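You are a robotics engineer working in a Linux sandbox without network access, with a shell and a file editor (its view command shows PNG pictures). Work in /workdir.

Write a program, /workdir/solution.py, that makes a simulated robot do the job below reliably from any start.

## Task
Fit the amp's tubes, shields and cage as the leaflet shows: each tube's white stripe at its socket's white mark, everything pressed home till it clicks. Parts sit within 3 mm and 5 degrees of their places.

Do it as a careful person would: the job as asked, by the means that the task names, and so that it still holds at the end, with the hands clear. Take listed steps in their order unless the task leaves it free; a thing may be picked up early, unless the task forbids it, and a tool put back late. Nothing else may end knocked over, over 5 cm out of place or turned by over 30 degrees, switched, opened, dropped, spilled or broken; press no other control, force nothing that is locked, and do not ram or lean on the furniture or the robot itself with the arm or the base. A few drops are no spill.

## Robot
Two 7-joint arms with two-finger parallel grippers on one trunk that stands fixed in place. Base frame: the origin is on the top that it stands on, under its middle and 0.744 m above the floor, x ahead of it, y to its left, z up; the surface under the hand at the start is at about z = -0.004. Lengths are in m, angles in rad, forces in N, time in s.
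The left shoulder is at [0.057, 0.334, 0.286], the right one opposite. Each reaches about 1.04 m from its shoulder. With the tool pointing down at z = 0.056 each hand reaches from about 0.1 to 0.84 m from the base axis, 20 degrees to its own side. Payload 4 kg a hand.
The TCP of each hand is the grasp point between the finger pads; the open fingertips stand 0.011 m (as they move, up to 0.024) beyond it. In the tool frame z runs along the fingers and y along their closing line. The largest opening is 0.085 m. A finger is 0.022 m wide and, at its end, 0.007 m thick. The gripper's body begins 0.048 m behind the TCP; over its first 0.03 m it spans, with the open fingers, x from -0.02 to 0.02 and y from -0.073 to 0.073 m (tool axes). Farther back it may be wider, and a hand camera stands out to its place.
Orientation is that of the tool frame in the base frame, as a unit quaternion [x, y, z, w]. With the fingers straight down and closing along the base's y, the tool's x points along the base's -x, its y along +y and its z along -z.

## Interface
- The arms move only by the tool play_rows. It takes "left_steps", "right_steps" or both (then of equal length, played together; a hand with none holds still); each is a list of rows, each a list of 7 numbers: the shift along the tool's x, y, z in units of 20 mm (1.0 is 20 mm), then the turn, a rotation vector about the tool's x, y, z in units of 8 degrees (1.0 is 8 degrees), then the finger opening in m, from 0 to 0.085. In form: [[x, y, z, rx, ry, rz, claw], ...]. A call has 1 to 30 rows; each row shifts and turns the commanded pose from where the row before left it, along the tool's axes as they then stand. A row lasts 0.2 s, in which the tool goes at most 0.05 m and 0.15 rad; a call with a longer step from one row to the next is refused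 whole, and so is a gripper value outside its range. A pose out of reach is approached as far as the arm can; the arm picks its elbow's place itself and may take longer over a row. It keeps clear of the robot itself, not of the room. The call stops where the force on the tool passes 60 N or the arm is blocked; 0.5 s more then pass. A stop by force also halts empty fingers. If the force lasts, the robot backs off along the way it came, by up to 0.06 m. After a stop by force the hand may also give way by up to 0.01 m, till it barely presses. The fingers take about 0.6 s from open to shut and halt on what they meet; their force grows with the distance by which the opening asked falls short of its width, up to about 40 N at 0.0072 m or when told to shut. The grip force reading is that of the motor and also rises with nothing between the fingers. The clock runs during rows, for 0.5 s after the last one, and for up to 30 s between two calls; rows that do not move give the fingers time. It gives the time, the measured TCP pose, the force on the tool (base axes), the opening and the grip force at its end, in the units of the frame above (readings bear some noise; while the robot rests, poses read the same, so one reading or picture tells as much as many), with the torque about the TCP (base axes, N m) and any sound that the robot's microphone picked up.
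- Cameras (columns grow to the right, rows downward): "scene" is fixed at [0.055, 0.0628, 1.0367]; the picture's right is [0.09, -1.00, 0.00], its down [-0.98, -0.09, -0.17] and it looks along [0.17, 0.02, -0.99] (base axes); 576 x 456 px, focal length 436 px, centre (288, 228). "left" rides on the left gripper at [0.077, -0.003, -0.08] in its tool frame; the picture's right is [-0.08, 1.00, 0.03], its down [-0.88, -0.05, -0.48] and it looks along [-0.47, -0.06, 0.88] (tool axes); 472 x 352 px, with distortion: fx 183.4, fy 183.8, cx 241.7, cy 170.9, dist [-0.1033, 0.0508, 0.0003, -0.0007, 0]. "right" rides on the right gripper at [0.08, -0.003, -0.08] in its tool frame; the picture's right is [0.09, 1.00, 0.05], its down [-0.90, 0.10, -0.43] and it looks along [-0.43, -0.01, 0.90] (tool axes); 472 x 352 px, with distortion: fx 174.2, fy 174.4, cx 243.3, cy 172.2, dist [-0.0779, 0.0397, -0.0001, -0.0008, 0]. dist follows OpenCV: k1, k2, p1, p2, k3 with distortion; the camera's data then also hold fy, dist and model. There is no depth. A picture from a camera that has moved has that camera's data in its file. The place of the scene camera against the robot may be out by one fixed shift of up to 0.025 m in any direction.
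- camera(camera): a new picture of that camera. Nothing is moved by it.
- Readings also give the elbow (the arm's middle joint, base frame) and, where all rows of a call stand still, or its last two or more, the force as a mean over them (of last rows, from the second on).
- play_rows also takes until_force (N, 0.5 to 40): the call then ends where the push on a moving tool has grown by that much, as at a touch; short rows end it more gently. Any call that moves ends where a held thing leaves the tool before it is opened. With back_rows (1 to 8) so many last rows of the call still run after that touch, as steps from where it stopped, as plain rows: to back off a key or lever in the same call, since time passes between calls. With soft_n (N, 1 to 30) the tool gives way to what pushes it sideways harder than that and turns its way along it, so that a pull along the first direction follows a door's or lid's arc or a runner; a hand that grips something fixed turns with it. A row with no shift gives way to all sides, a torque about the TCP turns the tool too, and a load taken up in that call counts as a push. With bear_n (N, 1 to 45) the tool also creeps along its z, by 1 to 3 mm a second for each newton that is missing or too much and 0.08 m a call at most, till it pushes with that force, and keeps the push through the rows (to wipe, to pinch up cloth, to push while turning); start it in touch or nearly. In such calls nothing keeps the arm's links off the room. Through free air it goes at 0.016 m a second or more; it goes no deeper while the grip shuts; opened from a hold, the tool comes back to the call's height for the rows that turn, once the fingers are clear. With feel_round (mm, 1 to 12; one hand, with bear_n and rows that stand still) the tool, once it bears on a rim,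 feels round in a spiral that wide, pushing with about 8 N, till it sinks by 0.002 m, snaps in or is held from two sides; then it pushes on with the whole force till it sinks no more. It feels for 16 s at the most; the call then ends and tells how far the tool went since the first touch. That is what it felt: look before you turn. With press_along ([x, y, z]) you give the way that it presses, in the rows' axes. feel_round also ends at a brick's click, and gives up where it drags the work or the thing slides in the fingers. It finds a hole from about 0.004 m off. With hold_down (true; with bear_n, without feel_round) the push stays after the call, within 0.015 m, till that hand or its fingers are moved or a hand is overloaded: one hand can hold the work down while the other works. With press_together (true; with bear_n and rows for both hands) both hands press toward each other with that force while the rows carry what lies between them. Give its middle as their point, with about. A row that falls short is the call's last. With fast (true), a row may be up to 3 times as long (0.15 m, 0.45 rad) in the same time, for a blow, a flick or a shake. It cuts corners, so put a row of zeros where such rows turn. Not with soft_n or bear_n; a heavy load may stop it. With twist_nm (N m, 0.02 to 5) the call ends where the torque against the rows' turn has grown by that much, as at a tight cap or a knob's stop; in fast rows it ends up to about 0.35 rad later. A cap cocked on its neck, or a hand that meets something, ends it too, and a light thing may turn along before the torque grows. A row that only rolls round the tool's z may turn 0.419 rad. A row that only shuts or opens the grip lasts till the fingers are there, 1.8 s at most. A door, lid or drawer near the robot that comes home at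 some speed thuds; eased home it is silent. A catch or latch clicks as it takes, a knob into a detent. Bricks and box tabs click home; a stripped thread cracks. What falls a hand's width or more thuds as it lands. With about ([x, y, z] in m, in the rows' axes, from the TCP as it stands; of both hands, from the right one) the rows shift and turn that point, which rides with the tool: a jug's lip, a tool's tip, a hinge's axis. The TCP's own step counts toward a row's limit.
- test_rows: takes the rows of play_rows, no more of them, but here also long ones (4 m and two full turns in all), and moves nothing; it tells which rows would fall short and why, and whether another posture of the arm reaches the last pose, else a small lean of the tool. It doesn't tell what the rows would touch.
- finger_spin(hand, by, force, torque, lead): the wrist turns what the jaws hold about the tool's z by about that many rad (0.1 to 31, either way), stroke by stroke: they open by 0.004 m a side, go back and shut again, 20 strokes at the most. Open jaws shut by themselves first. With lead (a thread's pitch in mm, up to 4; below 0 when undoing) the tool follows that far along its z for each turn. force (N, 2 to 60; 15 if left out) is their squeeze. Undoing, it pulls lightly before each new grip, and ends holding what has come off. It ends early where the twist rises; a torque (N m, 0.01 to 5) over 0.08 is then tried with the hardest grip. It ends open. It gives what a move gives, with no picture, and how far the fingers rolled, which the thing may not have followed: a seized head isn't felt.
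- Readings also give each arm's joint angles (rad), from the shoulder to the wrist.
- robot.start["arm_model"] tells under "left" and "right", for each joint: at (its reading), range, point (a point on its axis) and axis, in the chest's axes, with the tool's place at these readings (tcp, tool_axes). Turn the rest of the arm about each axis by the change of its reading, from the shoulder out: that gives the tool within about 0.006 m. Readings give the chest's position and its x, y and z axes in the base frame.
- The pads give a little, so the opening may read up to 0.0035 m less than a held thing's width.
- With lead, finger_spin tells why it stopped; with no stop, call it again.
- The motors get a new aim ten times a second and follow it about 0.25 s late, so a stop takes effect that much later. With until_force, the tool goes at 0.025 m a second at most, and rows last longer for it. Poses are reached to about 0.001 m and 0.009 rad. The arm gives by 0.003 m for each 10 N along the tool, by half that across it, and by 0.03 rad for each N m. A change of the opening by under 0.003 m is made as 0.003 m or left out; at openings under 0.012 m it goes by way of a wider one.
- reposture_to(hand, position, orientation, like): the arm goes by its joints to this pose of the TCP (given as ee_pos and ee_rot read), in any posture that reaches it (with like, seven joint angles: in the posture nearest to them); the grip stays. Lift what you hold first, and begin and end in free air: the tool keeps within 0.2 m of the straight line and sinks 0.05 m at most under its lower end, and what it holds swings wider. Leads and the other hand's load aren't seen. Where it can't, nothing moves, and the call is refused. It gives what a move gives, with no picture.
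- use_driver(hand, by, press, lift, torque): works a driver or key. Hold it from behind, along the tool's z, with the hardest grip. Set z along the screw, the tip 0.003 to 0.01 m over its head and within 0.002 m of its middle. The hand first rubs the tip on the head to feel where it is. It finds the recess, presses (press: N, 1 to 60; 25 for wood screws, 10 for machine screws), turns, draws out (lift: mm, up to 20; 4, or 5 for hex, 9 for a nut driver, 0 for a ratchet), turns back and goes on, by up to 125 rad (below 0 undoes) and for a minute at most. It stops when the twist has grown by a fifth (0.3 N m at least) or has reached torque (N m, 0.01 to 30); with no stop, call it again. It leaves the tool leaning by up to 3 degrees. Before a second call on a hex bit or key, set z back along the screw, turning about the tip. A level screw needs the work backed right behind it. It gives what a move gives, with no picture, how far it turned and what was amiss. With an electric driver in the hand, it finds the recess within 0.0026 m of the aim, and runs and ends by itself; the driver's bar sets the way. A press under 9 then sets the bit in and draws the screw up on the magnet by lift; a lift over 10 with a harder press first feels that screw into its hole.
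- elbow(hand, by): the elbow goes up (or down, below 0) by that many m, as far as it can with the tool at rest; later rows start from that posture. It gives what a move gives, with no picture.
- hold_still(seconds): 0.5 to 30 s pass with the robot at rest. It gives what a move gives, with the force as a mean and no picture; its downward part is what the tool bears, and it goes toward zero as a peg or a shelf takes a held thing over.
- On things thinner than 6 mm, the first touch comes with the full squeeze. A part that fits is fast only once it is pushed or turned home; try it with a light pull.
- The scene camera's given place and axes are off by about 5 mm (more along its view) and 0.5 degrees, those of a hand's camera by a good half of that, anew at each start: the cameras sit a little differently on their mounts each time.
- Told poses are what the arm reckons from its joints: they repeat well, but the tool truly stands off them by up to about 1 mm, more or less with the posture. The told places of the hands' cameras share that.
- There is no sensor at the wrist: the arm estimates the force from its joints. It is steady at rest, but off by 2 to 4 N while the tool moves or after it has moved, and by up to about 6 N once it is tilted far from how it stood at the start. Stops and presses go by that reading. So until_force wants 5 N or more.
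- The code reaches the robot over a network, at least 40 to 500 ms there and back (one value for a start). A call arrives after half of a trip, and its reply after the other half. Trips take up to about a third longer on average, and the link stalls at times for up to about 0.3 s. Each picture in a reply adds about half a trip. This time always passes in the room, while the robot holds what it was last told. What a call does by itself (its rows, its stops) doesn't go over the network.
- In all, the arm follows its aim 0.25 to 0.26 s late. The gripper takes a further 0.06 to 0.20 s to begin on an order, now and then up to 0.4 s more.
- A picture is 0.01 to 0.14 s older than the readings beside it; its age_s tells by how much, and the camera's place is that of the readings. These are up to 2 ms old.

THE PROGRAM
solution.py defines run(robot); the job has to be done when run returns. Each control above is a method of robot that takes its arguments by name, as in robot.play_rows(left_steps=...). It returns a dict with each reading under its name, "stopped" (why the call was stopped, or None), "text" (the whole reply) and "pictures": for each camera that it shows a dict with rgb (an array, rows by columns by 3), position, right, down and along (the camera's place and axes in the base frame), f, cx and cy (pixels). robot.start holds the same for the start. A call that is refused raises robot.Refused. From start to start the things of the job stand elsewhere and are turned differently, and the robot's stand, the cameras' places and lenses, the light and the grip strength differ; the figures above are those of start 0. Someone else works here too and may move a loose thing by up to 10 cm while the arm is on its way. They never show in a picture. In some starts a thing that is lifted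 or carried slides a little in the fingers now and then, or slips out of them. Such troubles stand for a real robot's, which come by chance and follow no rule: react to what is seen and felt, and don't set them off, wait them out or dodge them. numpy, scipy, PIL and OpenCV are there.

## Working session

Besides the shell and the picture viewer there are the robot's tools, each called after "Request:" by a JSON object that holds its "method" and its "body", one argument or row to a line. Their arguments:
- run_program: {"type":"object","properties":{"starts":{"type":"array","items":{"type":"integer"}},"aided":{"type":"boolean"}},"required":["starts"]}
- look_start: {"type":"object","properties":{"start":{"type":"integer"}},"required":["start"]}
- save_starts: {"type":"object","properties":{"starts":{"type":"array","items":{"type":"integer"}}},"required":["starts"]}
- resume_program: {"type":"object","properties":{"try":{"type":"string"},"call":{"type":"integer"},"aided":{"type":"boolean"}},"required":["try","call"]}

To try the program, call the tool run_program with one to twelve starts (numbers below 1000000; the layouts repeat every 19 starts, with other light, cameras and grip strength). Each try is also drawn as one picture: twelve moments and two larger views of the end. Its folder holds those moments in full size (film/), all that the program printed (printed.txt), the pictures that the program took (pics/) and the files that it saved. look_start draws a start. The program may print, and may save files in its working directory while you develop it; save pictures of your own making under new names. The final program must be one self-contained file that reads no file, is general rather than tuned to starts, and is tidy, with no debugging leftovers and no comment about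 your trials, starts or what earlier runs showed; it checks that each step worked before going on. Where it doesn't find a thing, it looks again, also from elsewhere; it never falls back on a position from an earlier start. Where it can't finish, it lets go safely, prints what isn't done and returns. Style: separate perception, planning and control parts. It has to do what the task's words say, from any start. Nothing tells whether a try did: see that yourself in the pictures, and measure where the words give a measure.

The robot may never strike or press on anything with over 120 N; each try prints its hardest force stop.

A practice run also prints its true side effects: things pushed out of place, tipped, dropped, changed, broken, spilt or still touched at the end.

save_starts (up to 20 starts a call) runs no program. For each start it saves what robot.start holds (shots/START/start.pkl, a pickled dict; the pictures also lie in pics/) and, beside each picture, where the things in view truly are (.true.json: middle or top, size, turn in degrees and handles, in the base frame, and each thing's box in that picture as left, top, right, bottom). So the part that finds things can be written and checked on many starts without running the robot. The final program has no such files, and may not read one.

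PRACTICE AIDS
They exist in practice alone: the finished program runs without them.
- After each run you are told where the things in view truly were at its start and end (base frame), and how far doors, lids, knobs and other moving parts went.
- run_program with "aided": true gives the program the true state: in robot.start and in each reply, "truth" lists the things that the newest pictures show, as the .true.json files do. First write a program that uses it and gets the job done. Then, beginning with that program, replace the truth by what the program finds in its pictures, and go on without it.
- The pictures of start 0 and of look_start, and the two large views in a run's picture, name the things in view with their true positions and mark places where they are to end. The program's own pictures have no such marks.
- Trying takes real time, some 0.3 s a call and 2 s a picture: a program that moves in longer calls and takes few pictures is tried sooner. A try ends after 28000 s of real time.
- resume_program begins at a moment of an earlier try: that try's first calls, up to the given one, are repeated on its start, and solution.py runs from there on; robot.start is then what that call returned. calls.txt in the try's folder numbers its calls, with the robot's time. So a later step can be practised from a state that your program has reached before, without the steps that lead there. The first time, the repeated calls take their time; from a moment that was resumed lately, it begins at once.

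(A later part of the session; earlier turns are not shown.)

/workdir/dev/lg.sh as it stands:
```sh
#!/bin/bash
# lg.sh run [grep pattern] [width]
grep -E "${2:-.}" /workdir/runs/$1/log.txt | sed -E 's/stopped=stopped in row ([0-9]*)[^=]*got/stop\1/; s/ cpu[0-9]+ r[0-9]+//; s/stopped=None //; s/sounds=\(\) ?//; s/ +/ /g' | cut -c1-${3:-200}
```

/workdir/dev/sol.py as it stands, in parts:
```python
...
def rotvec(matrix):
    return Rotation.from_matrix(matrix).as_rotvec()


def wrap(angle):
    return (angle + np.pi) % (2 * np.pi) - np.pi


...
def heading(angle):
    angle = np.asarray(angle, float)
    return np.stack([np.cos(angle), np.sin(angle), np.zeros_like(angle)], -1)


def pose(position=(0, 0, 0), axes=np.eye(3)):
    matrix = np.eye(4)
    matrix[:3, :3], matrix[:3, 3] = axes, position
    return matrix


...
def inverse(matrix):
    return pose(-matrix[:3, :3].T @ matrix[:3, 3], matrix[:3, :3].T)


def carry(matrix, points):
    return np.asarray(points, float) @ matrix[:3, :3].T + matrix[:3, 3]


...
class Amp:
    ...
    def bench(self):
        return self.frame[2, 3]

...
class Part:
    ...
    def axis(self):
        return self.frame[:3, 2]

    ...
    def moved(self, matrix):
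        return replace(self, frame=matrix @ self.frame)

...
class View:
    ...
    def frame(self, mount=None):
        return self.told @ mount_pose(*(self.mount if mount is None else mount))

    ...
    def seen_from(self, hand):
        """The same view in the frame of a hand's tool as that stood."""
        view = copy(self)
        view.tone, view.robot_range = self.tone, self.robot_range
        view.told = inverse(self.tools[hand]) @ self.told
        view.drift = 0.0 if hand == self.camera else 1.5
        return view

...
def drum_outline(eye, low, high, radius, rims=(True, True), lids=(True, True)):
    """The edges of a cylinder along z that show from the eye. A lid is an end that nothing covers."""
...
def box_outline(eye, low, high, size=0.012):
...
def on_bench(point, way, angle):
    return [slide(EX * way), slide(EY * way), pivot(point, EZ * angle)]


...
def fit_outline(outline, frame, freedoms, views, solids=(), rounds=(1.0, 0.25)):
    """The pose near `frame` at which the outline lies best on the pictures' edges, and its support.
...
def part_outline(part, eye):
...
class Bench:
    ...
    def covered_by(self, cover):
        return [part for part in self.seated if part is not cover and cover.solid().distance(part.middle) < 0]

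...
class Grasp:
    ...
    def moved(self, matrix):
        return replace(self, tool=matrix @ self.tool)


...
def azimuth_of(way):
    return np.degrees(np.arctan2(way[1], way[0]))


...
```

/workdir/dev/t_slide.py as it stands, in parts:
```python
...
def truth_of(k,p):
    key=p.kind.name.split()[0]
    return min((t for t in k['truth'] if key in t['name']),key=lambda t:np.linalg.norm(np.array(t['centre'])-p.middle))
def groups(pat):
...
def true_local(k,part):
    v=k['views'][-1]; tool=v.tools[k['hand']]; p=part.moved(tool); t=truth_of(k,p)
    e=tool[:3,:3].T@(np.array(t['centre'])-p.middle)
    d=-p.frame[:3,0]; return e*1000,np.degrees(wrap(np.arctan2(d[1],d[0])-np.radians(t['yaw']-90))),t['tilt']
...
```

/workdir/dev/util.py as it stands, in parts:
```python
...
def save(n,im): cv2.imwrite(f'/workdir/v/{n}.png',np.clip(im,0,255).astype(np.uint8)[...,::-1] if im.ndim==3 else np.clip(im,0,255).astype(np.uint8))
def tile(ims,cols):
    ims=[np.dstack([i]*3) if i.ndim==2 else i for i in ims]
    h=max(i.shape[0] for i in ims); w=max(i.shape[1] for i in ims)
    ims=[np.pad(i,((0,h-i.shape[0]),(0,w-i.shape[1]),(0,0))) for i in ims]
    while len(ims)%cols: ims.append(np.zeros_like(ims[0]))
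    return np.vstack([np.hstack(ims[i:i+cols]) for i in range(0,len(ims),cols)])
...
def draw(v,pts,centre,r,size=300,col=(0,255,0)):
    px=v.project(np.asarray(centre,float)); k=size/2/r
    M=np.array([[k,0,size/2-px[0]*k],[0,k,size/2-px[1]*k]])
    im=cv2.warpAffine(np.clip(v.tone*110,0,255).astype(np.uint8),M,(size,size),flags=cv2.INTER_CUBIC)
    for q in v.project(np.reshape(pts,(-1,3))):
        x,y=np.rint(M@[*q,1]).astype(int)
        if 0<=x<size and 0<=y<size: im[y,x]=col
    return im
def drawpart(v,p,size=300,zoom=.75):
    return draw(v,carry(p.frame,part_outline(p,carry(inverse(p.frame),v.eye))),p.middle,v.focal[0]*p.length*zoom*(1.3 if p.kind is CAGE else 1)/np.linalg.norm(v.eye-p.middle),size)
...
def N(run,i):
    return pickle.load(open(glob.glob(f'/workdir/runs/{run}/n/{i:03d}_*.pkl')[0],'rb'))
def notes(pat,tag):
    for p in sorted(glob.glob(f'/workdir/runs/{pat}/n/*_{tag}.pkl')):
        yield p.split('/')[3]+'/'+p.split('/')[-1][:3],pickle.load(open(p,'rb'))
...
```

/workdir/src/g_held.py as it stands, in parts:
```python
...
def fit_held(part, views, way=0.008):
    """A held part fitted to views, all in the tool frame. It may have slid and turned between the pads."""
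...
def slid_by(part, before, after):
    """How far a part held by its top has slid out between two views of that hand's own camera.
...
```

```bash
cd /workdir && dev/lg.sh 020_start5 'lower|pressed|verify|hover|setback' 220 | sed 's/TRUTH.*//' | head -50; cat runs/020_start5/printed.txt; ls runs/020_start5; tail -3 runs/020_start5/calls.txt
```

```text
19 c178 t364 hover preamp tube hand=right offset=[-0.0001 0.0004 -0. ] expect=[0.3348 0.1147 0.152 ] 
21 c182 t370 lower spot=[0. 0. 0.] height=0.0003662 force=[-1.1 0.5 2.8] click=False off=[-0.0004 -0.0005 0.0004]
23 c183 t371 pressed steps=1 click=True force=[-1.7 -0.3 3.5] over=0.002166
25 c193 t395 verify preamp tube score=0.4846 shift=[-0.0007 -0.0003 0.002 ] stripe=-1.07 seat=[0.3352 0.1146 0.0921] 
45 c269 t530 hover preamp tube hand=left offset=[ 0.0006 -0.0003 -0. ] expect=[0.3332 0.0527 0.1518] 
47 c273 t536 lower spot=[0. 0. 0.] height=0.0001171 force=[-2. 0.2 5.9] click=False off=[-0. 0.0007 0.0001]
49 c274 t537 pressed steps=1 click=True force=[-2. -0.3 7.5] over=0.001717
51 c284 t561 verify preamp tube score=0.4036 shift=[-0.0008 0. -0.0026] stripe=0.1495 seat=[0.3335 0.0523 0.0921] 
60 c330 t627 setback text=the power tube has slid in the fingers
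65 c361 t665 setback text=the power tube has slid in the fingers
70 c390 t714 setback text=the power tube has slid in the fingers
74 c416 t738 setback text=the power tube has slid in the fingers
79 c448 t781 setback text=the power tube has slid in the fingers
84 c476 t811 hover power tube hand=left offset=[-0. -0.0004 -0. ] expect=[ 0.3314 -0.0267 0.1609] 
86 c480 t817 lower spot=[0. 0. 0.] height=5.081e-05 force=[-0.5 0.2 5. ] click=False off=[0. 0.0006 0.0001]
88 c481 t818 pressed steps=1 click=True force=[-2.2 1. 8.4] over=0.001451
90 c492 t848 verify power tube score=0.3585 shift=[ 0.0001 -0.0005 -0.0001] stripe=0.4201 seat=[ 0.3313 -0.0268 0.101 ] 
109 c585 t1032 hover rectifier hand=right offset=[ 0. 0.0006 -0. ] expect=[ 0.3299 -0.086 0.1636] 
112 c589 t1038 lower spot=[0. 0. 0.] height=0.001749 force=[-3.6 0. -2.8] click=True off=[-0.0002 -0.0005 0.0017]
113 c589 t1038 pressed steps=0 click=True force=[-3.6 0. -2.8] over=0.004249
115 c600 t1061 verify rectifier score=0.4433 shift=[-0.0007 -0.0003 -0.0016] stripe=1.168 seat=[ 0.3297 -0.0861 0.1045] 
118 c614 t1100 setback text=the shield is not where it was expected
138 c750 t1349 lower spot=[0. 0. 0.] height=0.002578 force=[1. 1.1 1.4] click=False off=[ 0.0001 -0. 0.0026]
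140 c756 t1354 pressed steps=6 click=True force=[-3.6 2.1 26.7] over=0.003678
142 c767 t1381 verify shield score=0.4954 shift=[ 0.0003 -0.0002 -0.0017] stripe=None seat=[0.3352 0.1146 0.0935] 
162 c838 t1517 lower spot=[0. 0. 0.] height=0.0014 force=[0.5 1.8 1.3] click=False off=[ 0.0002 -0.0006 0.0014]
164 c843 t1520 pressed steps=5 click=True force=[-3.3 2.1 21.9] over=0.0026
166 c854 t1551 verify shield score=0.4347 shift=[ 0.0002 -0.0001 -0.0015] stripe=None seat=[0.3335 0.0523 0.0935] 
188 c940 t1734 lower spot=[0. 0. 0.] height=0.003966 force=[-1.1 0.2 1. ] click=False off=[ 0. -0.0004 0.004 ]
191 c946 t1738 lower spot=[0.0018 0. 0. ] height=0.007466 force=[-0.6 0.1 1. ] click=False off=[0.0007 0.0003 0.0075]
194 c952 t1743 lower spot=[0.0009 0.0016 0. ] height=0.007566 force=[-1.5 1.6 2.5] click=False off=[0.0005 0.0005 0.0076]
197 c958 t1747 lower spot=[-0.0009 0.0016 0. ] height=0.007666 force=[ 0.2 -0.1 0.9] click=False off=[0.0002 0. 0.0077]
200 c964 t1752 lower spot=[-0.0018 0. 0. ] height=0.004466 force=[ 1.1 -0.3 0.7] click=False off=[ 0.0001 -0.0001 0.0045]
203 c970 t1756 lower spot=[-0.0009 -0.0016 0. ] height=0.003866 force=[1.4 1.5 2.7] click=False off=[0. 0.0007 0.0039]
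206 c976 t1761 lower spot=[ 0.0009 -0.0016 0. ] height=0.003866 force=[-0.9 1.8 0.7] click=False off=[-0.0004 0.0001 0.0039]
208 c979 t1765 setback text=the cage does not go onto its seat
212 c999 t1786 setback text=the cage has slid in the fingers
218 c1028 t1830 lower spot=[0. 0. 0.] height=0.00393 force=[ 0.2 -1.2 1.4] click=False off=[ 0.0001 -0.0001 0.0039]
221 c1034 t1835 lower spot=[0.0018 0. 0. ] height=0.00733 force=[-0.6 0.4 0.4] click=False off=[0.0004 0.0007 0.0073]
224 c1040 t1839 lower spot=[0.0009 0.0016 0. ] height=0.00413 force=[ 0.2 -1.3 2.9] click=False off=[-0.0006 -0.001 0.0041]
227 c1046 t1844 lower spot=[-0.0009 0.0016 0. ] height=0.00773 force=[ 0.2 -0.2 3.5] click=False off=[0.0007 0.0008 0.0077]
230 c1052 t1848 lower spot=[-0.0018 0. 0. ] height=0.00413 force=[1.4 0.3 2.4] click=False off=[ 0.0006 -0.0005 0.0041]
233 c1058 t1853 lower spot=[-0.0009 -0.0016 0. ] height=0.00773 force=[-0.8 -0.2 2.5] click=False off=[-0.0002 0.001 0.0077]
236 c1064 t1858 lower spot=[ 0.0009 -0.0016 0. ] height=0.00393 force=[0.2 1.7 2.8] click=False off=[-0.0007 0.0006 0.0039]
238 c1067 t1862 setback text=the cage does not go onto its seat
242 c1088 t1884 setback text=the cage has slid in the fingers
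248 c1116 t1928 lower spot=[0. 0. 0.] height=0.00416 force=[0.4 0.6 2.7] click=False off=[0.0002 0.0001 0.0042]
251 c1122 t1933 lower spot=[0.0018 0. 0. ] height=0.00426 force=[-2. 0.1 1.7] click=False off=[-0.0009 -0.0001 0.0043]
254 c1128 t1938 lower spot=[0.0009 0.0016 0. ] height=0.00806 force=[ 0.7 -0.1 1.2] click=False off=[0.0005 0.0013 0.0081]
257 c1134 t1942 lower spot=[-0.0009 0.0016 0. ] height=0.00416 force=[-0.2 0.5 2. ] click=False off=[ 0.0007 -0.0012 0.0042]
Setback: the power tube has slid in the fingers.
Setback: the power tube has slid in the fingers.
Setback: the power tube has slid in the fingers.
Setback: the power tube has slid in the fingers.
Setback: the power tube has slid in the fingers.
Setback: the shield is not where it was expected.
Setback: the cage does not go onto its seat.
Setback: the cage has slid in the fingers.
Setback: the cage does not go onto its seat.
Setback: the cage has slid in the fingers.
Setback: the cage does not go onto its seat.
All parts have clicked home.
__pycache__
calls.txt
film
film.png
log.txt
n
pics
printed.txt
sol_copy.py
solution.py
1201 2029.5 s reposture_to
1202 2029.6 s camera
1203 2033.2 s reposture_to
```

```bash
cd /workdir && for r in runs/01[2-9]_* runs/020_*; do r=$(basename $r); [ -f runs/$r/log.txt ] && dev/lg.sh $r 'lower|pressed|inspect' 400 | sed 's/TRUTH.*//' | awk -v r=$r '/inspect/{k=$5} /lower/{match($0,/height=[^ ]*/); h=h" "sprintf("%.1f",1000*substr($0,RSTART+7,RLENGTH-7))} /pressed/{match($0,/over=[^ ]*/); o=1000*substr($0,RSTART+5,RLENGTH-5)-2.5; match($0,/click=[^ ]*/); c=substr($0,RSTART+6,1); match($0,/force=\[[^]]*\]/); print r,k,"h",h,"| after",sprintf("%.1f",o),c,substr($0,RSTART+6,RLENGTH-6); h=""}' | cut -c1-250; done
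```

```text
020_start0 preamp h  2.3 | after 2.3 T [ 0.2 -1.1 -3.4]
020_start0 preamp h  0.9 | after -0.3 T [-1. -2.1 2.9]
020_start0 power h  0.6 | after -0.6 T [-0.8 -2.6 9.6]
020_start0 rectifier h  1.6 | after 0.4 T [-1.9 3.2 12. ]
020_start0 shield h  0.8 | after 0.8 T [ 0.9 -0.9 -1.6]
020_start0 shield h  10.0 10.1 9.9 10.1 9.8 10.0 9.9 1.6 | after 0.5 T [-0.7 1.3 14.7]
020_start12 preamp h  2.6 | after 1.4 T [-3.9 -0.2 20.5]
020_start12 preamp h  1.1 | after -0.4 T [ 0.2 -2.6 26.2]
020_start12 power h  1.1 | after -0.7 T [-1.8 3.8 11.9]
020_start4 preamp h  2.5 | after 2.5 T [ 3.7 1. -0.4]
020_start4 preamp h  0.2 | after 0.2 T [ 0.9 0.3 -2.7]
020_start4 power h  0.1 | after 0.1 T [ 3.2 -0.4 -3.3]
020_start5 preamp h  0.4 | after -0.3 T [-1.7 -0.3 3.5]
020_start5 preamp h  0.1 | after -0.8 T [-2. -0.3 7.5]
020_start5 power h  0.1 | after -1.0 T [-2.2 1. 8.4]
020_start5 rectifier h  1.7 | after 1.7 T [-3.6 0. -2.8]
020_start5 shield h  2.6 | after 1.2 T [-3.6 2.1 26.7]
020_start5 shield h  1.4 | after 0.1 T [-3.3 2.1 21.9]
020_start5 cage h  4.0 7.5 7.6 7.7 4.5 3.9 3.9 3.9 7.3 4.1 7.7 4.1 7.7 3.9 4.2 4.3 8.1 4.2 7.7 7.6 4.0 3.5 | after 2.6 T [-0.4 4.3 32.7]
020_start7 preamp h  2.9 | after 2.9 T [ 1.5 -3.5 -1.7]
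020_start7 preamp h  2.0 | after 0.7 T [-2.4 -5. 12.3]
020_start7 power h  1.3 | after 0.7 T [ 4.6 -0.5 11.5]
020_start9 preamp h  0.8 | after -0.6 T [-0.7 -2.8 20.2]
020_start9 preamp h  3.8 3.7 3.8 3.9 13.9 2.7 | after 1.7 T [-2.5 2.4 27.7]
```

```bash
cd /workdir && cat dev/t_slide.py; timeout 500 python3 dev/t_slide.py '020_*' | grep -E 'cag|shi' | cut -c1-200 | head -40
```

```text
exec(open('/workdir/dev/util.py').read())
def truth_of(k,p):
    key=p.kind.name.split()[0]
    return min((t for t in k['truth'] if key in t['name']),key=lambda t:np.linalg.norm(np.array(t['centre'])-p.middle))
def groups(pat):
    for run in sorted(glob.glob('/workdir/runs/'+pat)):
        g=None
        for p in sorted(glob.glob(run+'/n/*_inspect.pkl')+glob.glob(run+'/n/*_hold.pkl')):
            k=pickle.load(open(p,'rb')); k['name']=run.split('/')[-1]+'/'+p.split('/')[-1][:3]
            if 'inspect' in p:
                if g: yield g
                g=[k]
            else: g.append(k)
        if g: yield g
def true_local(k,part):
    v=k['views'][-1]; tool=v.tools[k['hand']]; p=part.moved(tool); t=truth_of(k,p)
    e=tool[:3,:3].T@(np.array(t['centre'])-p.middle)
    d=-p.frame[:3,0]; return e*1000,np.degrees(wrap(np.arctan2(d[1],d[0])-np.radians(t['yaw']-90))),t['tilt']
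if __name__=='__main__':
    for g in groups(sys.argv[1]):
        k=g[0]; f=k['found']
        s=f"{k['name']} {f.kind.name[:5]} {k['hand'][0]} sc{f.score:.2f} foot{f.frame[2,3]*1000:.1f} err{np.round(true_local(k,f)[0],1)} |"
        for h in g[2:4]:
            e,a,t=true_local(h,h['part']); s+=f" {np.round(e,1)} a{a:.0f} t{t} |" if f.kind.is_tube else f" {np.round(e,1)} t{t} |"
        print(s.replace('  ',' '))
020_start0/108 shiel l sc0.61 foot68.3 err[-0.1 0.6 -0.1] | [ 0.4 0.4 -0.7] t0 | [ 0.2 -0.2 -0.3] t0 |
020_start0/128 shiel l sc0.67 foot68.7 err[-0.4 -0.5 -2.4] | [-0.1 0.1 -2.8] t0 | [ 0.2 -0.2 -2.5] t0 |
020_start0/154 shiel l sc0.59 foot66.8 err[ 0.2 0.3 -0.4] | [ 0.5 0.5 -0.5] t0 | [ 0. -0.3 -0.7] t0 |
020_start0/179 cage l sc0.62 foot90.5 err[-0.1 -0.2 2.7] | [0.2 0.2 2.8] t0 | [0.1 0.3 2.6] t0 |
020_start0/200 cage l sc0.61 foot91.0 err[-0.4 0.1 2. ] | [-0.1 -0.2 2.7] t0 | [-0.5 -0.3 2.8] t0 |
020_start0/226 cage l sc0.60 foot90.3 err[-0.  0.5 3. ] | [-0.1 0.5 2.8] t0 | [ 0.3 -0.5 3.2] t0 |
020_start0/238 cage l sc0.60 foot90.0 err[ 0.1 -0.5 3.9] | [ 0.2 -0.8 2.8] t0 | [ 0.4 -0.3 2.8] t0 |
020_start0/264 cage l sc0.59 foot90.0 err[0.4 0.2 3. ] | [ 0.5 -0.4 2.8] t0 | [ 0.1 -0.6 3.2] t0 |
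020_start0/278 cage l sc0.55 foot89.9 err[-0.4 0.3 2.8] | [-0.5 -0.4 3.5] t0 | [ 0.2 -0.5 3.2] t0 |
020_start5/131 shiel l sc0.67 foot70.0 err[0.2 0.3 0.5] | [ 0.1 -0.1 0.7] t0 | [-0.3 0.3 0.3] t0 |
020_start5/156 shiel l sc0.58 foot72.5 err[ 0.3 -0.8 -0.8] | [ 0.1 -0.3 -0.2] t0 | [ 0.5 -0.1 -0.5] t0 |
020_start5/184 cage l sc0.59 foot95.5 err[0.4 0.5 1.9] | [-0.1 0.6 2.4] t0 | [0.8 0.1 2. ] t0 |
020_start5/210 cage l sc0.48 foot95.6 err[-0. -0.2 2. ] |
020_start5/214 cage l sc0.56 foot95.4 err[0.2 0.3 2.4] | [ 0.2 -0.3 1.4] t0 | [0.3 0.2 2. ] t0 |
020_start5/240 cage l sc0.53 foot95.0 err[-0. -0.2 2.3] |
020_start5/244 cage l sc0.58 foot95.3 err[0.1 0.1 1.8] | [0.2 0.1 2.5] t0 | [0.5 0. 2.2] t0 |
020_start5/270 cage l sc0.53 foot95.5 err[-0.1 0.4 2.1] | [ 0.2 -0.2 1.8] t0 | [-0.2 -0.6 1.6] t0 |
```

```bash
cd /workdir && cat > /tmp/a.py <<'E'
exec(open('/workdir/dev/util.py').read())
for run in ('020_start0','020_start5','020_start4','020_start7'):
    amp=next(notes(run,'amp'))[1]['amp']
    k=next(notes(run,'examine'))[1]
    allT={}
    for n,k in notes(run,'*'):
        for t in k.get('truth',[]): allT.setdefault(t['name'],t)
        if len(allT)>12 and any('cage' in n for n in allT): break
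    print(run,amp.scale,[(n,np.round(np.array(t['size'])/amp.scale,4)) for n,t in allT.items() if any(w in n for w in('cage','shield','preamp','power','rect'))])
k=N('020_start5',184); f=k['found']
ims=[drawpart(v,f,420,.62) for v in k['views'][:3]]+[drawpart(k['views'][-1].seen_from(k['hand']),f,420,.8)]
save('cg',tile(ims,4))
E
python3 /tmp/a.py
```

```text
Traceback (most recent call last):
  File "/tmp/a.py", line 7, in <module>
    for t in k.get('truth',[]): allT.setdefault(t['name'],t)
             ^^^^^
AttributeError: 'Job' object has no attribute 'get'
```

View /workdir/v/cg.png

```text
The path /workdir/v/cg.png does not exist. Please provide a valid path.
```

```bash
cd /workdir && sed -i "s/notes(run,'\*')/notes(run,'[eih]*')/" /tmp/a.py && python3 /tmp/a.py
```

```text
020_start0 0.9450467540293603 [('preamp tube', array([0.0296, 0.0296, 0.072 ])), ('power tube', array([0.0317, 0.0317, 0.0899])), ('rectifier tube', array([0.0328, 0.0328, 0.0963])), ('tube shield', array([0.037 , 0.037 , 0.0772])), ('tube cage', array([0.1164, 0.0529, 0.1058]))]
020_start5 0.9893335958109962 [('preamp tube', array([0.0293, 0.0293, 0.0718])), ('power tube', array([0.0323, 0.0323, 0.09  ])), ('rectifier tube', array([0.0334, 0.0334, 0.097 ])), ('tube shield', array([0.0374, 0.0374, 0.0768])), ('tube cage', array([0.1162, 0.0526, 0.1061]))]
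020_start4 0.9942264621061362 [('preamp tube', array([0.0292, 0.0292, 0.0714])), ('power tube', array([0.0322, 0.0322, 0.0895])), ('rectifier tube', array([0.0332, 0.0332, 0.0966])), ('tube shield', array([0.0372, 0.0372, 0.0774])), ('tube cage', array([0.1167, 0.0533, 0.1066]))]
020_start7 1.031848105849315 [('preamp tube', array([0.03  , 0.03  , 0.0717])), ('power tube', array([0.032 , 0.032 , 0.0892])), ('rectifier tube', array([0.033 , 0.033 , 0.0969])), ('tube shield', array([0.0368, 0.0368, 0.0766])), ('tube cage', array([0.1163, 0.0533, 0.1056]))]
```

View /workdir/v/cg.png

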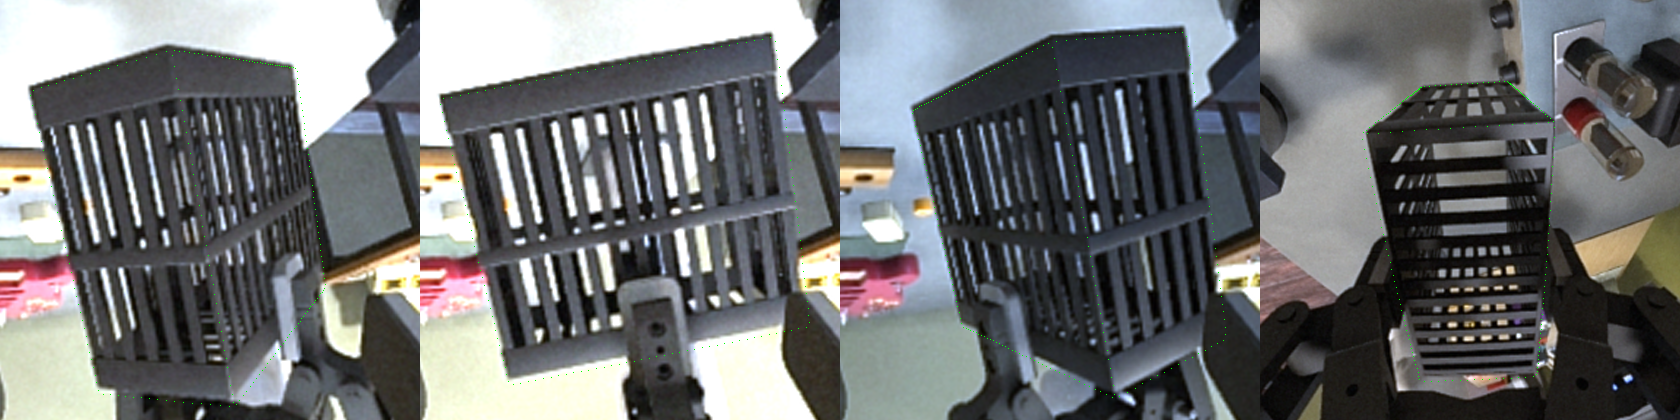

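```bash
cd /workdir && cat > /tmp/b.py <<'E'
__name__='x'
exec(open('/workdir/dev/t_slide.py').read())
R={}
for g in groups('020_*'):
    k=g[0]; h=k['hand']; f=k['found']
    b,a=[v.seen_from(h) for v in k['views'][-2:]]
    if abs(slid_by(f,b,a))>0.001: continue
    e0=np.mean([true_local(x,f)[0] for x in g[:2]],0)
    V=[copy(v) for v in k['views'][:-2]]
    f2=fit_held(k['part'],V+[b,a])
    e1=np.mean([true_local(x,f2)[0] for x in g[:2]],0)
    R.setdefault((k['name'].split('/')[0],f.kind.name[:3],h[0]),[]).append((e0,e1))
for key,v in R.items():
    v=np.array(v); print(key,len(v),np.round(v[:,0].mean(0),1),np.round(v[:,1].mean(0),1))
A=np.array([np.mean(v,0) for v in R.values()]); print(np.sqrt((A**2).mean(0)))
E
timeout 550 python3 /tmp/b.py
```

```text
('020_start0', 'pre', 'l') 3 [-0.5  0.1  0.9] [-0.7  0.1 -0. ]
('020_start0', 'pre', 'r') 2 [ 0.1  0.  -0.6] [ 0.  -0.1 -0.8]
('020_start0', 'pow', 'r') 1 [-0.4  0.2 -0.9] [-0.4  0.2 -1.2]
('020_start0', 'rec', 'l') 1 [-0.1  0.6 -0. ] [-0.1  0.8  0.7]
('020_start0', 'shi', 'l') 3 [-0.1  0.2 -1. ] [-0.2  0.2 -1.8]
('020_start0', 'cag', 'l') 6 [-0.1  0.1  2.9] [ 0.3  0.  -0.3]
('020_start12', 'pre', 'l') 1 [0.2 0.7 1.2] [-0.4  1.  -0.7]
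('020_start12', 'pre', 'r') 3 [-0.5 -0.   0.9] [-0.8  0.1  0.7]
('020_start12', 'pow', 'l') 6 [ 0.3 -0.2 -0.8] [ 0.3 -0.2 -0.5]
('020_start12', 'rec', 'r') 6 [-0.2 -0.2  0.5] [ 0.1 -0.2 -0.1]
('020_start4', 'pre', 'r') 2 [ 0.3 -0.6  1.1] [-0.1 -0.8  0.2]
('020_start4', 'pow', 'r') 1 [-0.6 -0.6  0. ] [-0.7 -0.5 -0.5]
('020_start4', 'rec', 'l') 5 [-0.3 -0.1 -0.1] [-0.3 -0.  -0.3]
('020_start5', 'pre', 'r') 1 [ 0.2  0.6 -0.5] [-0.2  0.7 -0.8]
('020_start5', 'pre', 'l') 1 [-0.3 -0.2 -1.2] [-0.4 -0.3 -0.4]
('020_start5', 'pow', 'l') 6 [ 0.1 -0.2 -0.9] [-0.1 -0.3 -0.7]
('020_start5', 'rec', 'r') 1 [ 0.7 -0.8  2.1] [ 0.6 -0.8  1.8]
('020_start5', 'shi', 'l') 2 [ 0.3 -0.2 -0.1] [ 0.3 -0.2 -1.8]
('020_start5', 'cag', 'l') 6 [0.1 0.2 2.1] [0.6 0.1 0.3]
('020_start7', 'pre', 'r') 5 [0.6 0.4 0. ] [0.6 0.2 0.5]
('020_start7', 'pow', 'l') 3 [-0.1  0.6  0.2] [-0.2  0.8 -0.6]
('020_start7', 'rec', 'r') 5 [ 0.4  0.2 -0.1] [0.3 0.3 0.4]
('020_start9', 'pre', 'r') 1 [-0.6 -0.1 -0.1] [-0.2 -0.   0.6]
('020_start9', 'pre', 'l') 5 [-0.1 -0.   1.8] [-0.3 -0.1 -0.1]
[[0.3497 0.3735 1.1245]
 [0.395  0.441  0.8337]]
```

```bash
cd /workdir && cat > /tmp/c.py <<'E'
__name__='x'
exec(open('/workdir/dev/t_slide.py').read())
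for pat in ('020_start4','020_start7','020_start9','020_start12'):
  prev=None
  for g in groups(pat):
    k=g[0]; h=k['hand']; f=k['found']
    b,a=[v.seen_from(h) for v in k['views'][-2:]]
    sl=[slid_by(f,b,x['views'][0].seen_from(h))*1000 for x in g[1:4]]
    t=[l.split()[2] for l in open(f'/workdir/runs/{pat}/log.txt') if l.startswith(str(int(k['name'][-3:]))+' ')][0]
    print(k['name'][9:],t,f.kind.name[:3],h[0],'foot',np.round(f.frame[:3,3]*1000,1),'ax',np.round(np.degrees(f.axis[:2]),1),'str',None if k['stripe'] is None else round(np.degrees(np.arctan2(*(f.frame[:3,:3]@heading(k['stripe']))[1::-1]))),np.round(sl,1))
E
timeout 550 python3 /tmp/c.py
```

```text
4/017 t418 pre r foot [-1.4  1.1 68.4] ax [ 0.7 -0.8] str 8 [2.4]
4/021 t456 pre r foot [ 0.5  0.4 67.8] ax [-0.1  0.1] str 8 [0. 0. 0.]
4/052 t695 pre r foot [ 0.1 -0.4 58.1] ax [4.2 0.4] str -172 [1.2]
4/056 t723 pre r foot [-0.2 -0.5 60.6] ax [2.8 0.4] str -173 [2. 2.]
4/063 t773 pre r foot [ 0.2 -0.2 67.5] ax [3.  0.3] str -171 [-0.4  0.   0. ]
4/090 t1006 pow r foot [-0.9 -0.  84.9] ax [0.3 0.3] str -170 [-0.4  0.   0. ]
4/106 t1134 rec l foot [-3.1  0.2 92.8] ax [2.4 0.5] str 156 [0.8]
4/110 t1173 rec l foot [-3.1 -0.3 95.5] ax [1.9 0.5] str 154 [-0.4]
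4/114 t1204 rec l foot [-2.8  0.  95.2] ax [ 2. -0.] str 156 [0.  0.4 0. ]
4/121 t1256 rec l foot [-2.4  0.5 99.5] ax [ 0.8 -0.8] str 152 [0.]
4/125 t1293 rec l foot [-2.5 -0.1 98. ] ax [ 1.6 -0.7] str 153 [3.6]
4/129 t1335 rec l foot [ -5.8   0.4 103.2] ax [ 3.5 -0.3] str 155 [0.]
7/016 t421 pre r foot [ 0.7  0.1 72.4] ax [-0.7 -0.2] str -172 [3.2]
7/020 t452 pre r foot [ 1.  -0.2 69.9] ax [-0.2 -0.5] str -173 [0. 0. 0.]
7/043 t630 pre r foot [ 0.1  0.5 70.7] ax [-0.1 -0.5] str -172 [0.]
7/047 t659 pre r foot [ 0.7  0.8 70.1] ax [-0.8 -1.1] str -171 [0.  0.  0.4]
7/054 t702 pre r foot [ 0.5  0.5 70.5] ax [-0.3 -0.5] str -172 [-0.4]
7/058 t732 pre r foot [-0.4  0.5 69.6] ax [ 0.3 -0.5] str -169 [-0.4 -0.4 -0.4]
7/074 t856 pow l foot [ 3.8 -0.4 90.4] ax [-2.   0.4] str 10 [0.]
7/078 t890 pow l foot [-2.4  0.2 94.6] ax [ 2.5 -0.3] str 8 [0.8 4. ]
7/083 t940 pow l foot [-0.   0.1 98.4] ax [ 0.4 -0.5] str 9 [ 0.   0.  -0.4]
7/103 t1109 rec r foot [ 0.4 -1.  94.7] ax [0.1 0.8] str -172 [0. 0.]
7/109 t1160 rec r foot [ 0.6 -0.  98.5] ax [-0.   0.2] str -172 [0.]
7/113 t1188 rec r foot [ 2.7  0.1 98.2] ax [-1.3  0.2] str -170 [7.2]
7/117 t1219 rec r foot [  3.9  -0.1 105.7] ax [-2.   0.2] str -172 [0.]
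7/121 t1257 rec r foot [  4.    0.  104.7] ax [-2. -0.] str -172 [0.  3.6]
7/126 t1304 rec r foot [  3.3  -0.2 108.4] ax [-1.7  0.4] str -172 [0.4]
9/022 t556 pre r foot [ 0.5 -1.4 69.8] ax [-0.6  1.1] str -173 [0.  0.4 0.4]
9/049 t796 pre l foot [-0.1  1.1 67. ] ax [ 0. -1.] str -10 [0.  0.  0.4]
9/070 t869 pre l foot [-0.7  0.4 67.2] ax [ 0.7 -0.4] str -10 [0.]
9/074 t894 pre l foot [-0.7  0.4 67.6] ax [ 1.2 -0.2] str -9 [ 0.4 -0.4]
9/080 t947 pre l foot [-0.6  0.2 68.6] ax [0.8 0.4] str -10 [0.]
9/084 t977 pre l foot [-0.4 -0.1 68.2] ax [1.1 0.4] str -8 [ 0.  -0.8 -0.8]
12/016 t374 pre l foot [-1.6 -1.  64.8] ax [2.1 1.1] str -171 [0.  0.4 0.4]
12/045 t605 pre r foot [-0.9  0.3 64.8] ax [ 2.9 -0.4] str -171 [0.  0.8 0.4]
12/052 t648 pre r foot [-1.2  0.1 64.3] ax [3.1 0.1] str -171 [0.]
12/056 t682 pre r foot [-1.7  0.8 66.2] ax [ 4.4 -0.3] str -169 [0.  0.4 0. ]
12/074 t812 pow l foot [ 0.3 -0.  85.7] ax [-0.1  0.2] str -1 [0. 0.]
12/079 t856 pow l foot [ 0.8 -0.5 84.7] ax [-0.3  0.6] str -1 [ 0.   0.  -0.4]
12/086 t906 pow l foot [ 0.5  0.2 85.8] ax [-0.3 -0.2] str -1 [0.4 0. ]
12/091 t956 pow l foot [ 0.4  0.  86.1] ax [-0.1 -0.2] str 0 [0.]
12/095 t985 pow l foot [ 0.1 -0.2 85.7] ax [-0.   0.3] str 1 [0.  0.4 0. ]
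12/102 t1025 pow l foot [ 0.7  0.2 85.3] ax [-0.8 -0.2] str -1 [ 0.  -0.4 -0.8]
12/122 t1199 rec r foot [-2.   0.1 90.8] ax [1.6 0.1] str 180 [0. 0.]
12/128 t1247 rec r foot [-1.9  0.  90.4] ax [0.9 0.4] str 179 [0.]
12/132 t1278 rec r foot [-1.8  0.2 91.3] ax [ 0.4 -0.2] str 177 [0.]
12/136 t1312 rec r foot [-2.2  0.2 89.7] ax [ 1.1 -0.3] str -179 [ 0.4 -0.4]
12/142 t1362 rec r foot [-2.   0.3 90.4] ax [ 0.9 -0.4] str 178 [0.]
12/146 t1387 rec r foot [-2.2 -0.1 90.3] ax [ 1. -0.] str 177 [0.4]
```

```bash
cd /workdir && cat > /tmp/c.py <<'E'
__name__='x'
exec(open('/workdir/dev/t_slide.py').read())
for pat in ('020_start4','020_start7','017_start7','017_start8'):
  for g in groups(pat):
    k=g[0]; h=k['hand']; f=k['found']
    if not f.kind.is_tube: continue
    s=''
    for x in g[2:5]:
        if 'truth' not in x: continue
        tool=x['views'][-1].tools[h]; t=truth_of(x,f.moved(tool))
        s+=f" yaw {np.degrees(wrap(np.radians(t['yaw'])-np.arctan2(tool[1,0],tool[0,0]))):.1f} tilt {t['tilt']} mid {np.round(carry(inverse(tool),t['centre'])*1000,1)} |"
    if s: print(k['name'],f.kind.name[:3],s)
E
timeout 550 python3 /tmp/c.py; grep -h -i -E "slid|slip" runs/020_start[47]/*.txt | grep -v -E "^[0-9]+ c|Setback" | head
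```

```text
020_start4/021 pre  yaw 80.5 tilt 1 mid [ 1.1 -0.1 34.2] | yaw 80.5 tilt 1 mid [ 1.4 -0.3 35. ] |
020_start4/056 pre  yaw -99.4 tilt 0 mid [ 1.3  0.8 28.1] |
020_start4/063 pre  yaw -99.6 tilt 0 mid [ 1.9 -0.3 31.8] | yaw -99.6 tilt 0 mid [ 2.1 -0.4 31.9] |
020_start4/090 pow  yaw -98.8 tilt 1 mid [-1.2  0.3 40.4] | yaw -98.4 tilt 1 mid [-1.6  0.5 40.3] |
020_start4/114 rec  yaw -63.9 tilt 0 mid [-0.8  0.  45.9] | yaw -63.9 tilt 0 mid [-0.9  0.2 46.5] |
020_start7/020 pre  yaw -98.9 tilt 1 mid [ 0.2 -0.1 36.1] | yaw -98.9 tilt 1 mid [ 0.6 -0.3 34.9] |
020_start7/047 pre  yaw -99.2 tilt 1 mid [ 0.4  0.3 32.9] | yaw -99.2 tilt 1 mid [-0.1 -0.2 33.5] |
020_start7/058 pre  yaw -99.5 tilt 0 mid [ 0.   0.2 33. ] | yaw -99.5 tilt 0 mid [-0.1  0.1 32.7] |
020_start7/078 pow  yaw 81.3 tilt 1 mid [ 0.  -0.8 50.8] |
020_start7/083 pow  yaw 81.3 tilt 1 mid [ 0.4 -1.1 52.2] | yaw 81.3 tilt 1 mid [ 0.5 -0.4 52.2] |
020_start7/103 rec  yaw -99.0 tilt 0 mid [ 0.5  0.1 43.9] |
020_start7/121 rec  yaw -99.0 tilt 0 mid [ 1.6  0.2 58.3] |
```

```bash
cd /workdir && cat > /tmp/c.py <<'E'
exec(open('/workdir/dev/util.py').read())
for run in ('020_start0','020_start5','020_start4','020_start7','020_start9','020_start12'):
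    amp=next(notes(run,'amp'))[1]['amp']
    for n,k in notes(run,'verify'):
        T=k['truth']; ch=[t for t in T if 'chassis' in t['name']][0]; p=k['part']; key=p.kind.name.split()[0]
        t=min((t for t in T if key in t['name']),key=lambda t:np.linalg.norm(np.array(t['centre'])-p.middle))
        print(n[9:],key[:4],'sc%.2f'%k['score'],np.round(k['shift']*1000,1),'true',np.round((t['centre']-p.middle)*1000,1),'stripe',k['stripe'] and round(k['stripe'],1),'true',round(t['yaw']-ch['yaw'],1),'ch',np.round(carry(inverse(amp.frame),ch['centre'])*1000,1),round(ch['yaw']-azimuth_of(amp.frame[:3,0]),1))
E
timeout 550 python3 /tmp/c.py
```

```text
0/035 prea sc0.33 [ 0.3 -0.3 -1.5] true [0.2 0.1 0. ] stripe -0.9 true 0.0 ch [26.   0.2 60.7] -90.1
0/059 prea sc0.42 [-0.2  0.1 -1.9] true [ 0.  -0.3  0. ] stripe -0.8 true -1.0 ch [26.   0.2 60.7] -90.1
0/079 powe sc0.44 [0.1 0.3 1.2] true [-0.1  0.3  0.5] stripe -0.5 true -1.0 ch [26.   0.2 60.7] -90.1
0/095 rect sc0.39 [ 0.3 -0.5 -1.7] true [-0.2 -0.   0.2] stripe -1.4 true 0.0 ch [26.   0.2 60.7] -90.1
0/117 shie sc0.40 [ 0.6 -0.  -1.8] true [0.2 0.1 0.8] stripe None true 30.0 ch [26.   0.2 60.7] -90.1
0/162 shie sc0.29 [ 0.7 -0.1 -1.4] true [ 0.  -0.3  0.8] stripe None true 0.0 ch [26.   0.2 60.7] -90.1
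5/025 prea sc0.48 [-0.7 -0.3  2. ] true [-0.2 -0.6 -0.1] stripe -1.1 true -1.0 ch [27.7 -0.1 63. ] -90.4
5/051 prea sc0.40 [-0.8  0.  -2.6] true [ 0.5 -0.3 -0.1] stripe 0.1 true 0.0 ch [27.7 -0.1 63. ] -90.4
5/090 powe sc0.36 [ 0.1 -0.5 -0.1] true [-0.3 -0.2 -0. ] stripe 0.4 true 2.0 ch [27.7 -0.1 63. ] -90.4
5/115 rect sc0.44 [-0.7 -0.3 -1.6] true [ 0.3 -0.9 -0.5] stripe 1.2 true 2.0 ch [27.7 -0.1 63. ] -90.4
5/142 shie sc0.50 [ 0.3 -0.2 -1.7] true [-0.2 -0.6  0.5] stripe None true 30.0 ch [27.7 -0.1 63. ] -90.4
5/166 shie sc0.43 [ 0.2 -0.1 -1.5] true [ 0.5 -0.3  0.5] stripe None true 106.0 ch [27.7 -0.1 63. ] -90.4
5/278 cage sc0.65 [ 0.9 -0.4  0.3] true [ 0.5 -0.5  0.2] stripe None true 181.0 ch [27.7 -0.1 63. ] -90.4
4/030 prea sc0.26 [ 0.2 -0.2 -2.6] true [-0.2 -0.5 -0.1] stripe -1.3 true -2.0 ch [27.2  0.  63.4] -89.5
4/072 prea sc0.38 [-0.5 -0.6 -1.4] true [-0.2 -0.1 -0.1] stripe -1.2 true -1.0 ch [27.2  0.  63.4] -89.5
4/099 powe sc0.42 [-0.4 -0.6  1.4] true [-0.6  0.  -0.1] stripe 0.3 true 1.0 ch [27.2  0.  63.4] -89.5
7/030 prea sc0.31 [-0.7  0.2 -3.5] true [ 0.3 -0.8  0. ] stripe -2.3 true -3.0 ch [28.  -0.9 66.3] -89.6
7/067 prea sc0.40 [ 0.5 -0.1 -1.8] true [ 0.2 -0.9  0. ] stripe 1.4 true 1.0 ch [28.  -0.9 66.3] -89.6
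7/092 powe sc0.37 [ 0.5  0.2 -3.5] true [ 0.1 -1.5  0.7] stripe 1.4 true 0.0 ch [28.  -0.9 66.3] -89.6
9/031 prea sc0.49 [-1.7  0.3  1.5] true [-0.3 -0.6 -0.4] stripe -2.5 true -3.0 ch [27.7 -0.2 63.7] -89.7
9/093 prea sc0.30 [-0.4 -0.4  8.8] true [-0.4  0.  -0.4] stripe 0.6 true 1.0 ch [27.7 -0.2 63.7] -89.7
12/027 prea sc0.37 [-0.1  0.1  1.1] true [0.  0.1 0.3] stripe 1.1 true 0.0 ch [27.  1. 63.] -89.5
12/065 prea sc0.23 [-1.6  0.7 -1.2] true [0.3 0.3 0.3] stripe 3.6 true 1.0 ch [27.  1. 63.] -89.5
12/111 powe sc0.47 [0.3 0.  1.3] true [0.2 0.1 0.5] stripe 0.7 true -1.0 ch [27.  1. 63.] -89.5
```

```bash
cd /workdir && cat > dev/t_follow.py <<'E'
exec(open('/workdir/dev/util.py').read())
import time
def amp_outline(bench, chassis, eye):
    amp=bench.amp
    pieces=[box_outline(eye,*amp.scale*CHASSIS,0.025)]*chassis
    for index,y in enumerate(SOCKET_Y):
        foot=amp.scale*y*EY
        if index>=len(bench.seated):
            pieces.append(foot+drum_outline(eye-foot,*amp.scale*np.array([PLATE[1,2],SOCKET_TOP,SOCKET_RADIUS]),rims=(False,True)))
    for p in set(bench.seated).difference(*[bench.covered_by(c) for c in bench.seated if not c.kind.is_tube]):
        local=inverse(amp.frame)@p.frame
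        pieces.append(carry(local,part_outline(p,carry(inverse(local),eye))))
    return np.vstack(pieces)
if __name__=='__main__':
  ims=[]
  for n,k in notes('020_*','verify'):
    b=k['bench']; s=n[9:]+' '
    for ch in (0,1):
        c=b.amp.frame[:3,3]
        fr,sup=fit_outline(partial(amp_outline,b,ch),b.amp.frame,on_bench(c,0.01,0.06),k['views'],(),(1,.4,.15))
        m=inverse(b.amp.frame)@fr
        s+=f" | {np.round(m[:2,3]*1000,1)} {np.degrees(rotvec(m[:3,:3])[2]):.2f} sup {sup:.2f}"
        fr2,sup2=fit_outline(partial(amp_outline,b,ch),pose([.02,.035,0])@b.amp.frame,on_bench(c,0.01,0.06),k['views'],(),(1,.4,.15)); s+=f' off {sup2:.2f}'
    print(s)
    if 'start5' in n: ims+=[draw(v,carry(fr,amp_outline(b,1,carry(inverse(fr),v.eye))),c+.06*EZ,170,400) for v in k['views'][1:]]
  save('fo',tile(ims[:2]+ims[6:8]+ims[10:],4))
E
timeout 550 python3 dev/t_follow.py
```

```text
0/035  | [ 0.5 -0. ] 0.33 sup 0.40 off 0.04 | [ 0.8 -0.2] 0.08 sup 0.40 off 0.07
0/059  | [-0.8 -0. ] 0.15 sup 0.51 off 0.10 | [-0.4  0. ] -0.24 sup 0.43 off 0.07
0/079  | [-0.9 -0.1] -0.01 sup 0.48 off 0.05 | [-0.3 -0. ] 0.23 sup 0.40 off 0.08
0/095  | [-0.6 -0.5] 0.35 sup 0.32 off 0.05 | [-0.2 -0.3] 0.43 sup 0.31 off 0.07
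0/117  | [ 0.5 -0. ] 0.04 sup 0.34 off 0.03 | [ 0.6 -0.1] 0.04 sup 0.36 off 0.05
0/162  | [ 0.7 -0.1] 0.03 sup 0.30 off 0.06 | [ 0.7 -0.1] 0.01 sup 0.32 off 0.06
12/027  | [-0.2  0.3] -0.05 sup 0.48 off 0.05 | [ 0.1 -0.3] -0.03 sup 0.45 off 0.07
12/065  | [-0.1  0.8] -0.10 sup 0.39 off 0.05 | [-0.1  0.6] -0.11 sup 0.40 off 0.06
12/111  | [0.5 0.1] -0.32 sup 0.40 off 0.07 | [0.4 0. ] -0.09 sup 0.44 off 0.06
4/030  | [-0.2  0.3] 0.24 sup 0.41 off 0.07 | [ 0.  -0.3] 0.02 sup 0.41 off 0.09
4/072  | [-0.6 -0.3] 0.26 sup 0.39 off 0.06 | [0.1 0. ] -0.12 sup 0.38 off 0.05
4/099  | [-0.7 -0.6] 0.17 sup 0.33 off 0.08 | [ 0.1 -0.3] -0.00 sup 0.33 off 0.06
5/025  | [-0.3  0.1] 0.41 sup 0.54 off 0.08 | [ 0.3 -0.5] -0.05 sup 0.48 off 0.06
5/051  | [-0.2  0. ] 0.33 sup 0.43 off 0.09 | [0.3 0. ] -0.11 sup 0.39 off 0.05
5/090  | [-0.5 -0.5] 0.37 sup 0.37 off 0.05 | [ 0.4 -0.4] -0.06 sup 0.38 off 0.07
5/115  | [-1.2 -0.2] 0.04 sup 0.37 off 0.09 | [ 0.1 -0.1] -0.02 sup 0.38 off 0.06
5/142  | [ 0.1 -0.2] -0.03 sup 0.35 off 0.05 | [ 0.4 -0.1] -0.01 sup 0.39 off 0.06
5/166  | [ 0.1 -0.1] -0.06 sup 0.35 off 0.04 | [ 0.2 -0.1] -0.08 sup 0.36 off 0.06
5/278  | [ 0.8 -0.1] 0.24 sup 0.48 off 0.10 | [ 0.9 -0.1] 0.14 sup 0.46 off 0.09
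7/030  | [-0.4  0.5] 0.09 sup 0.44 off 0.07 | [0. 0.] -0.07 sup 0.40 off 0.04
7/067  | [-0.1  0.3] -0.06 sup 0.41 off 0.04 | [0.4 0.3] -0.09 sup 0.40 off 0.05
7/092  | [0.4 0.1] -0.42 sup 0.34 off 0.06 | [0.6 0.1] -0.26 sup 0.34 off 0.09
9/031  | [-1.2  0.7] 0.39 sup 0.49 off 0.08 | [-1.  -0.1] 0.12 sup 0.46 off 0.11
9/093  | [0.3 0.2] -0.25 sup 0.30 off 0.06 | [ 0.4 -0.3] 0.04 sup 0.38 off 0.06
```

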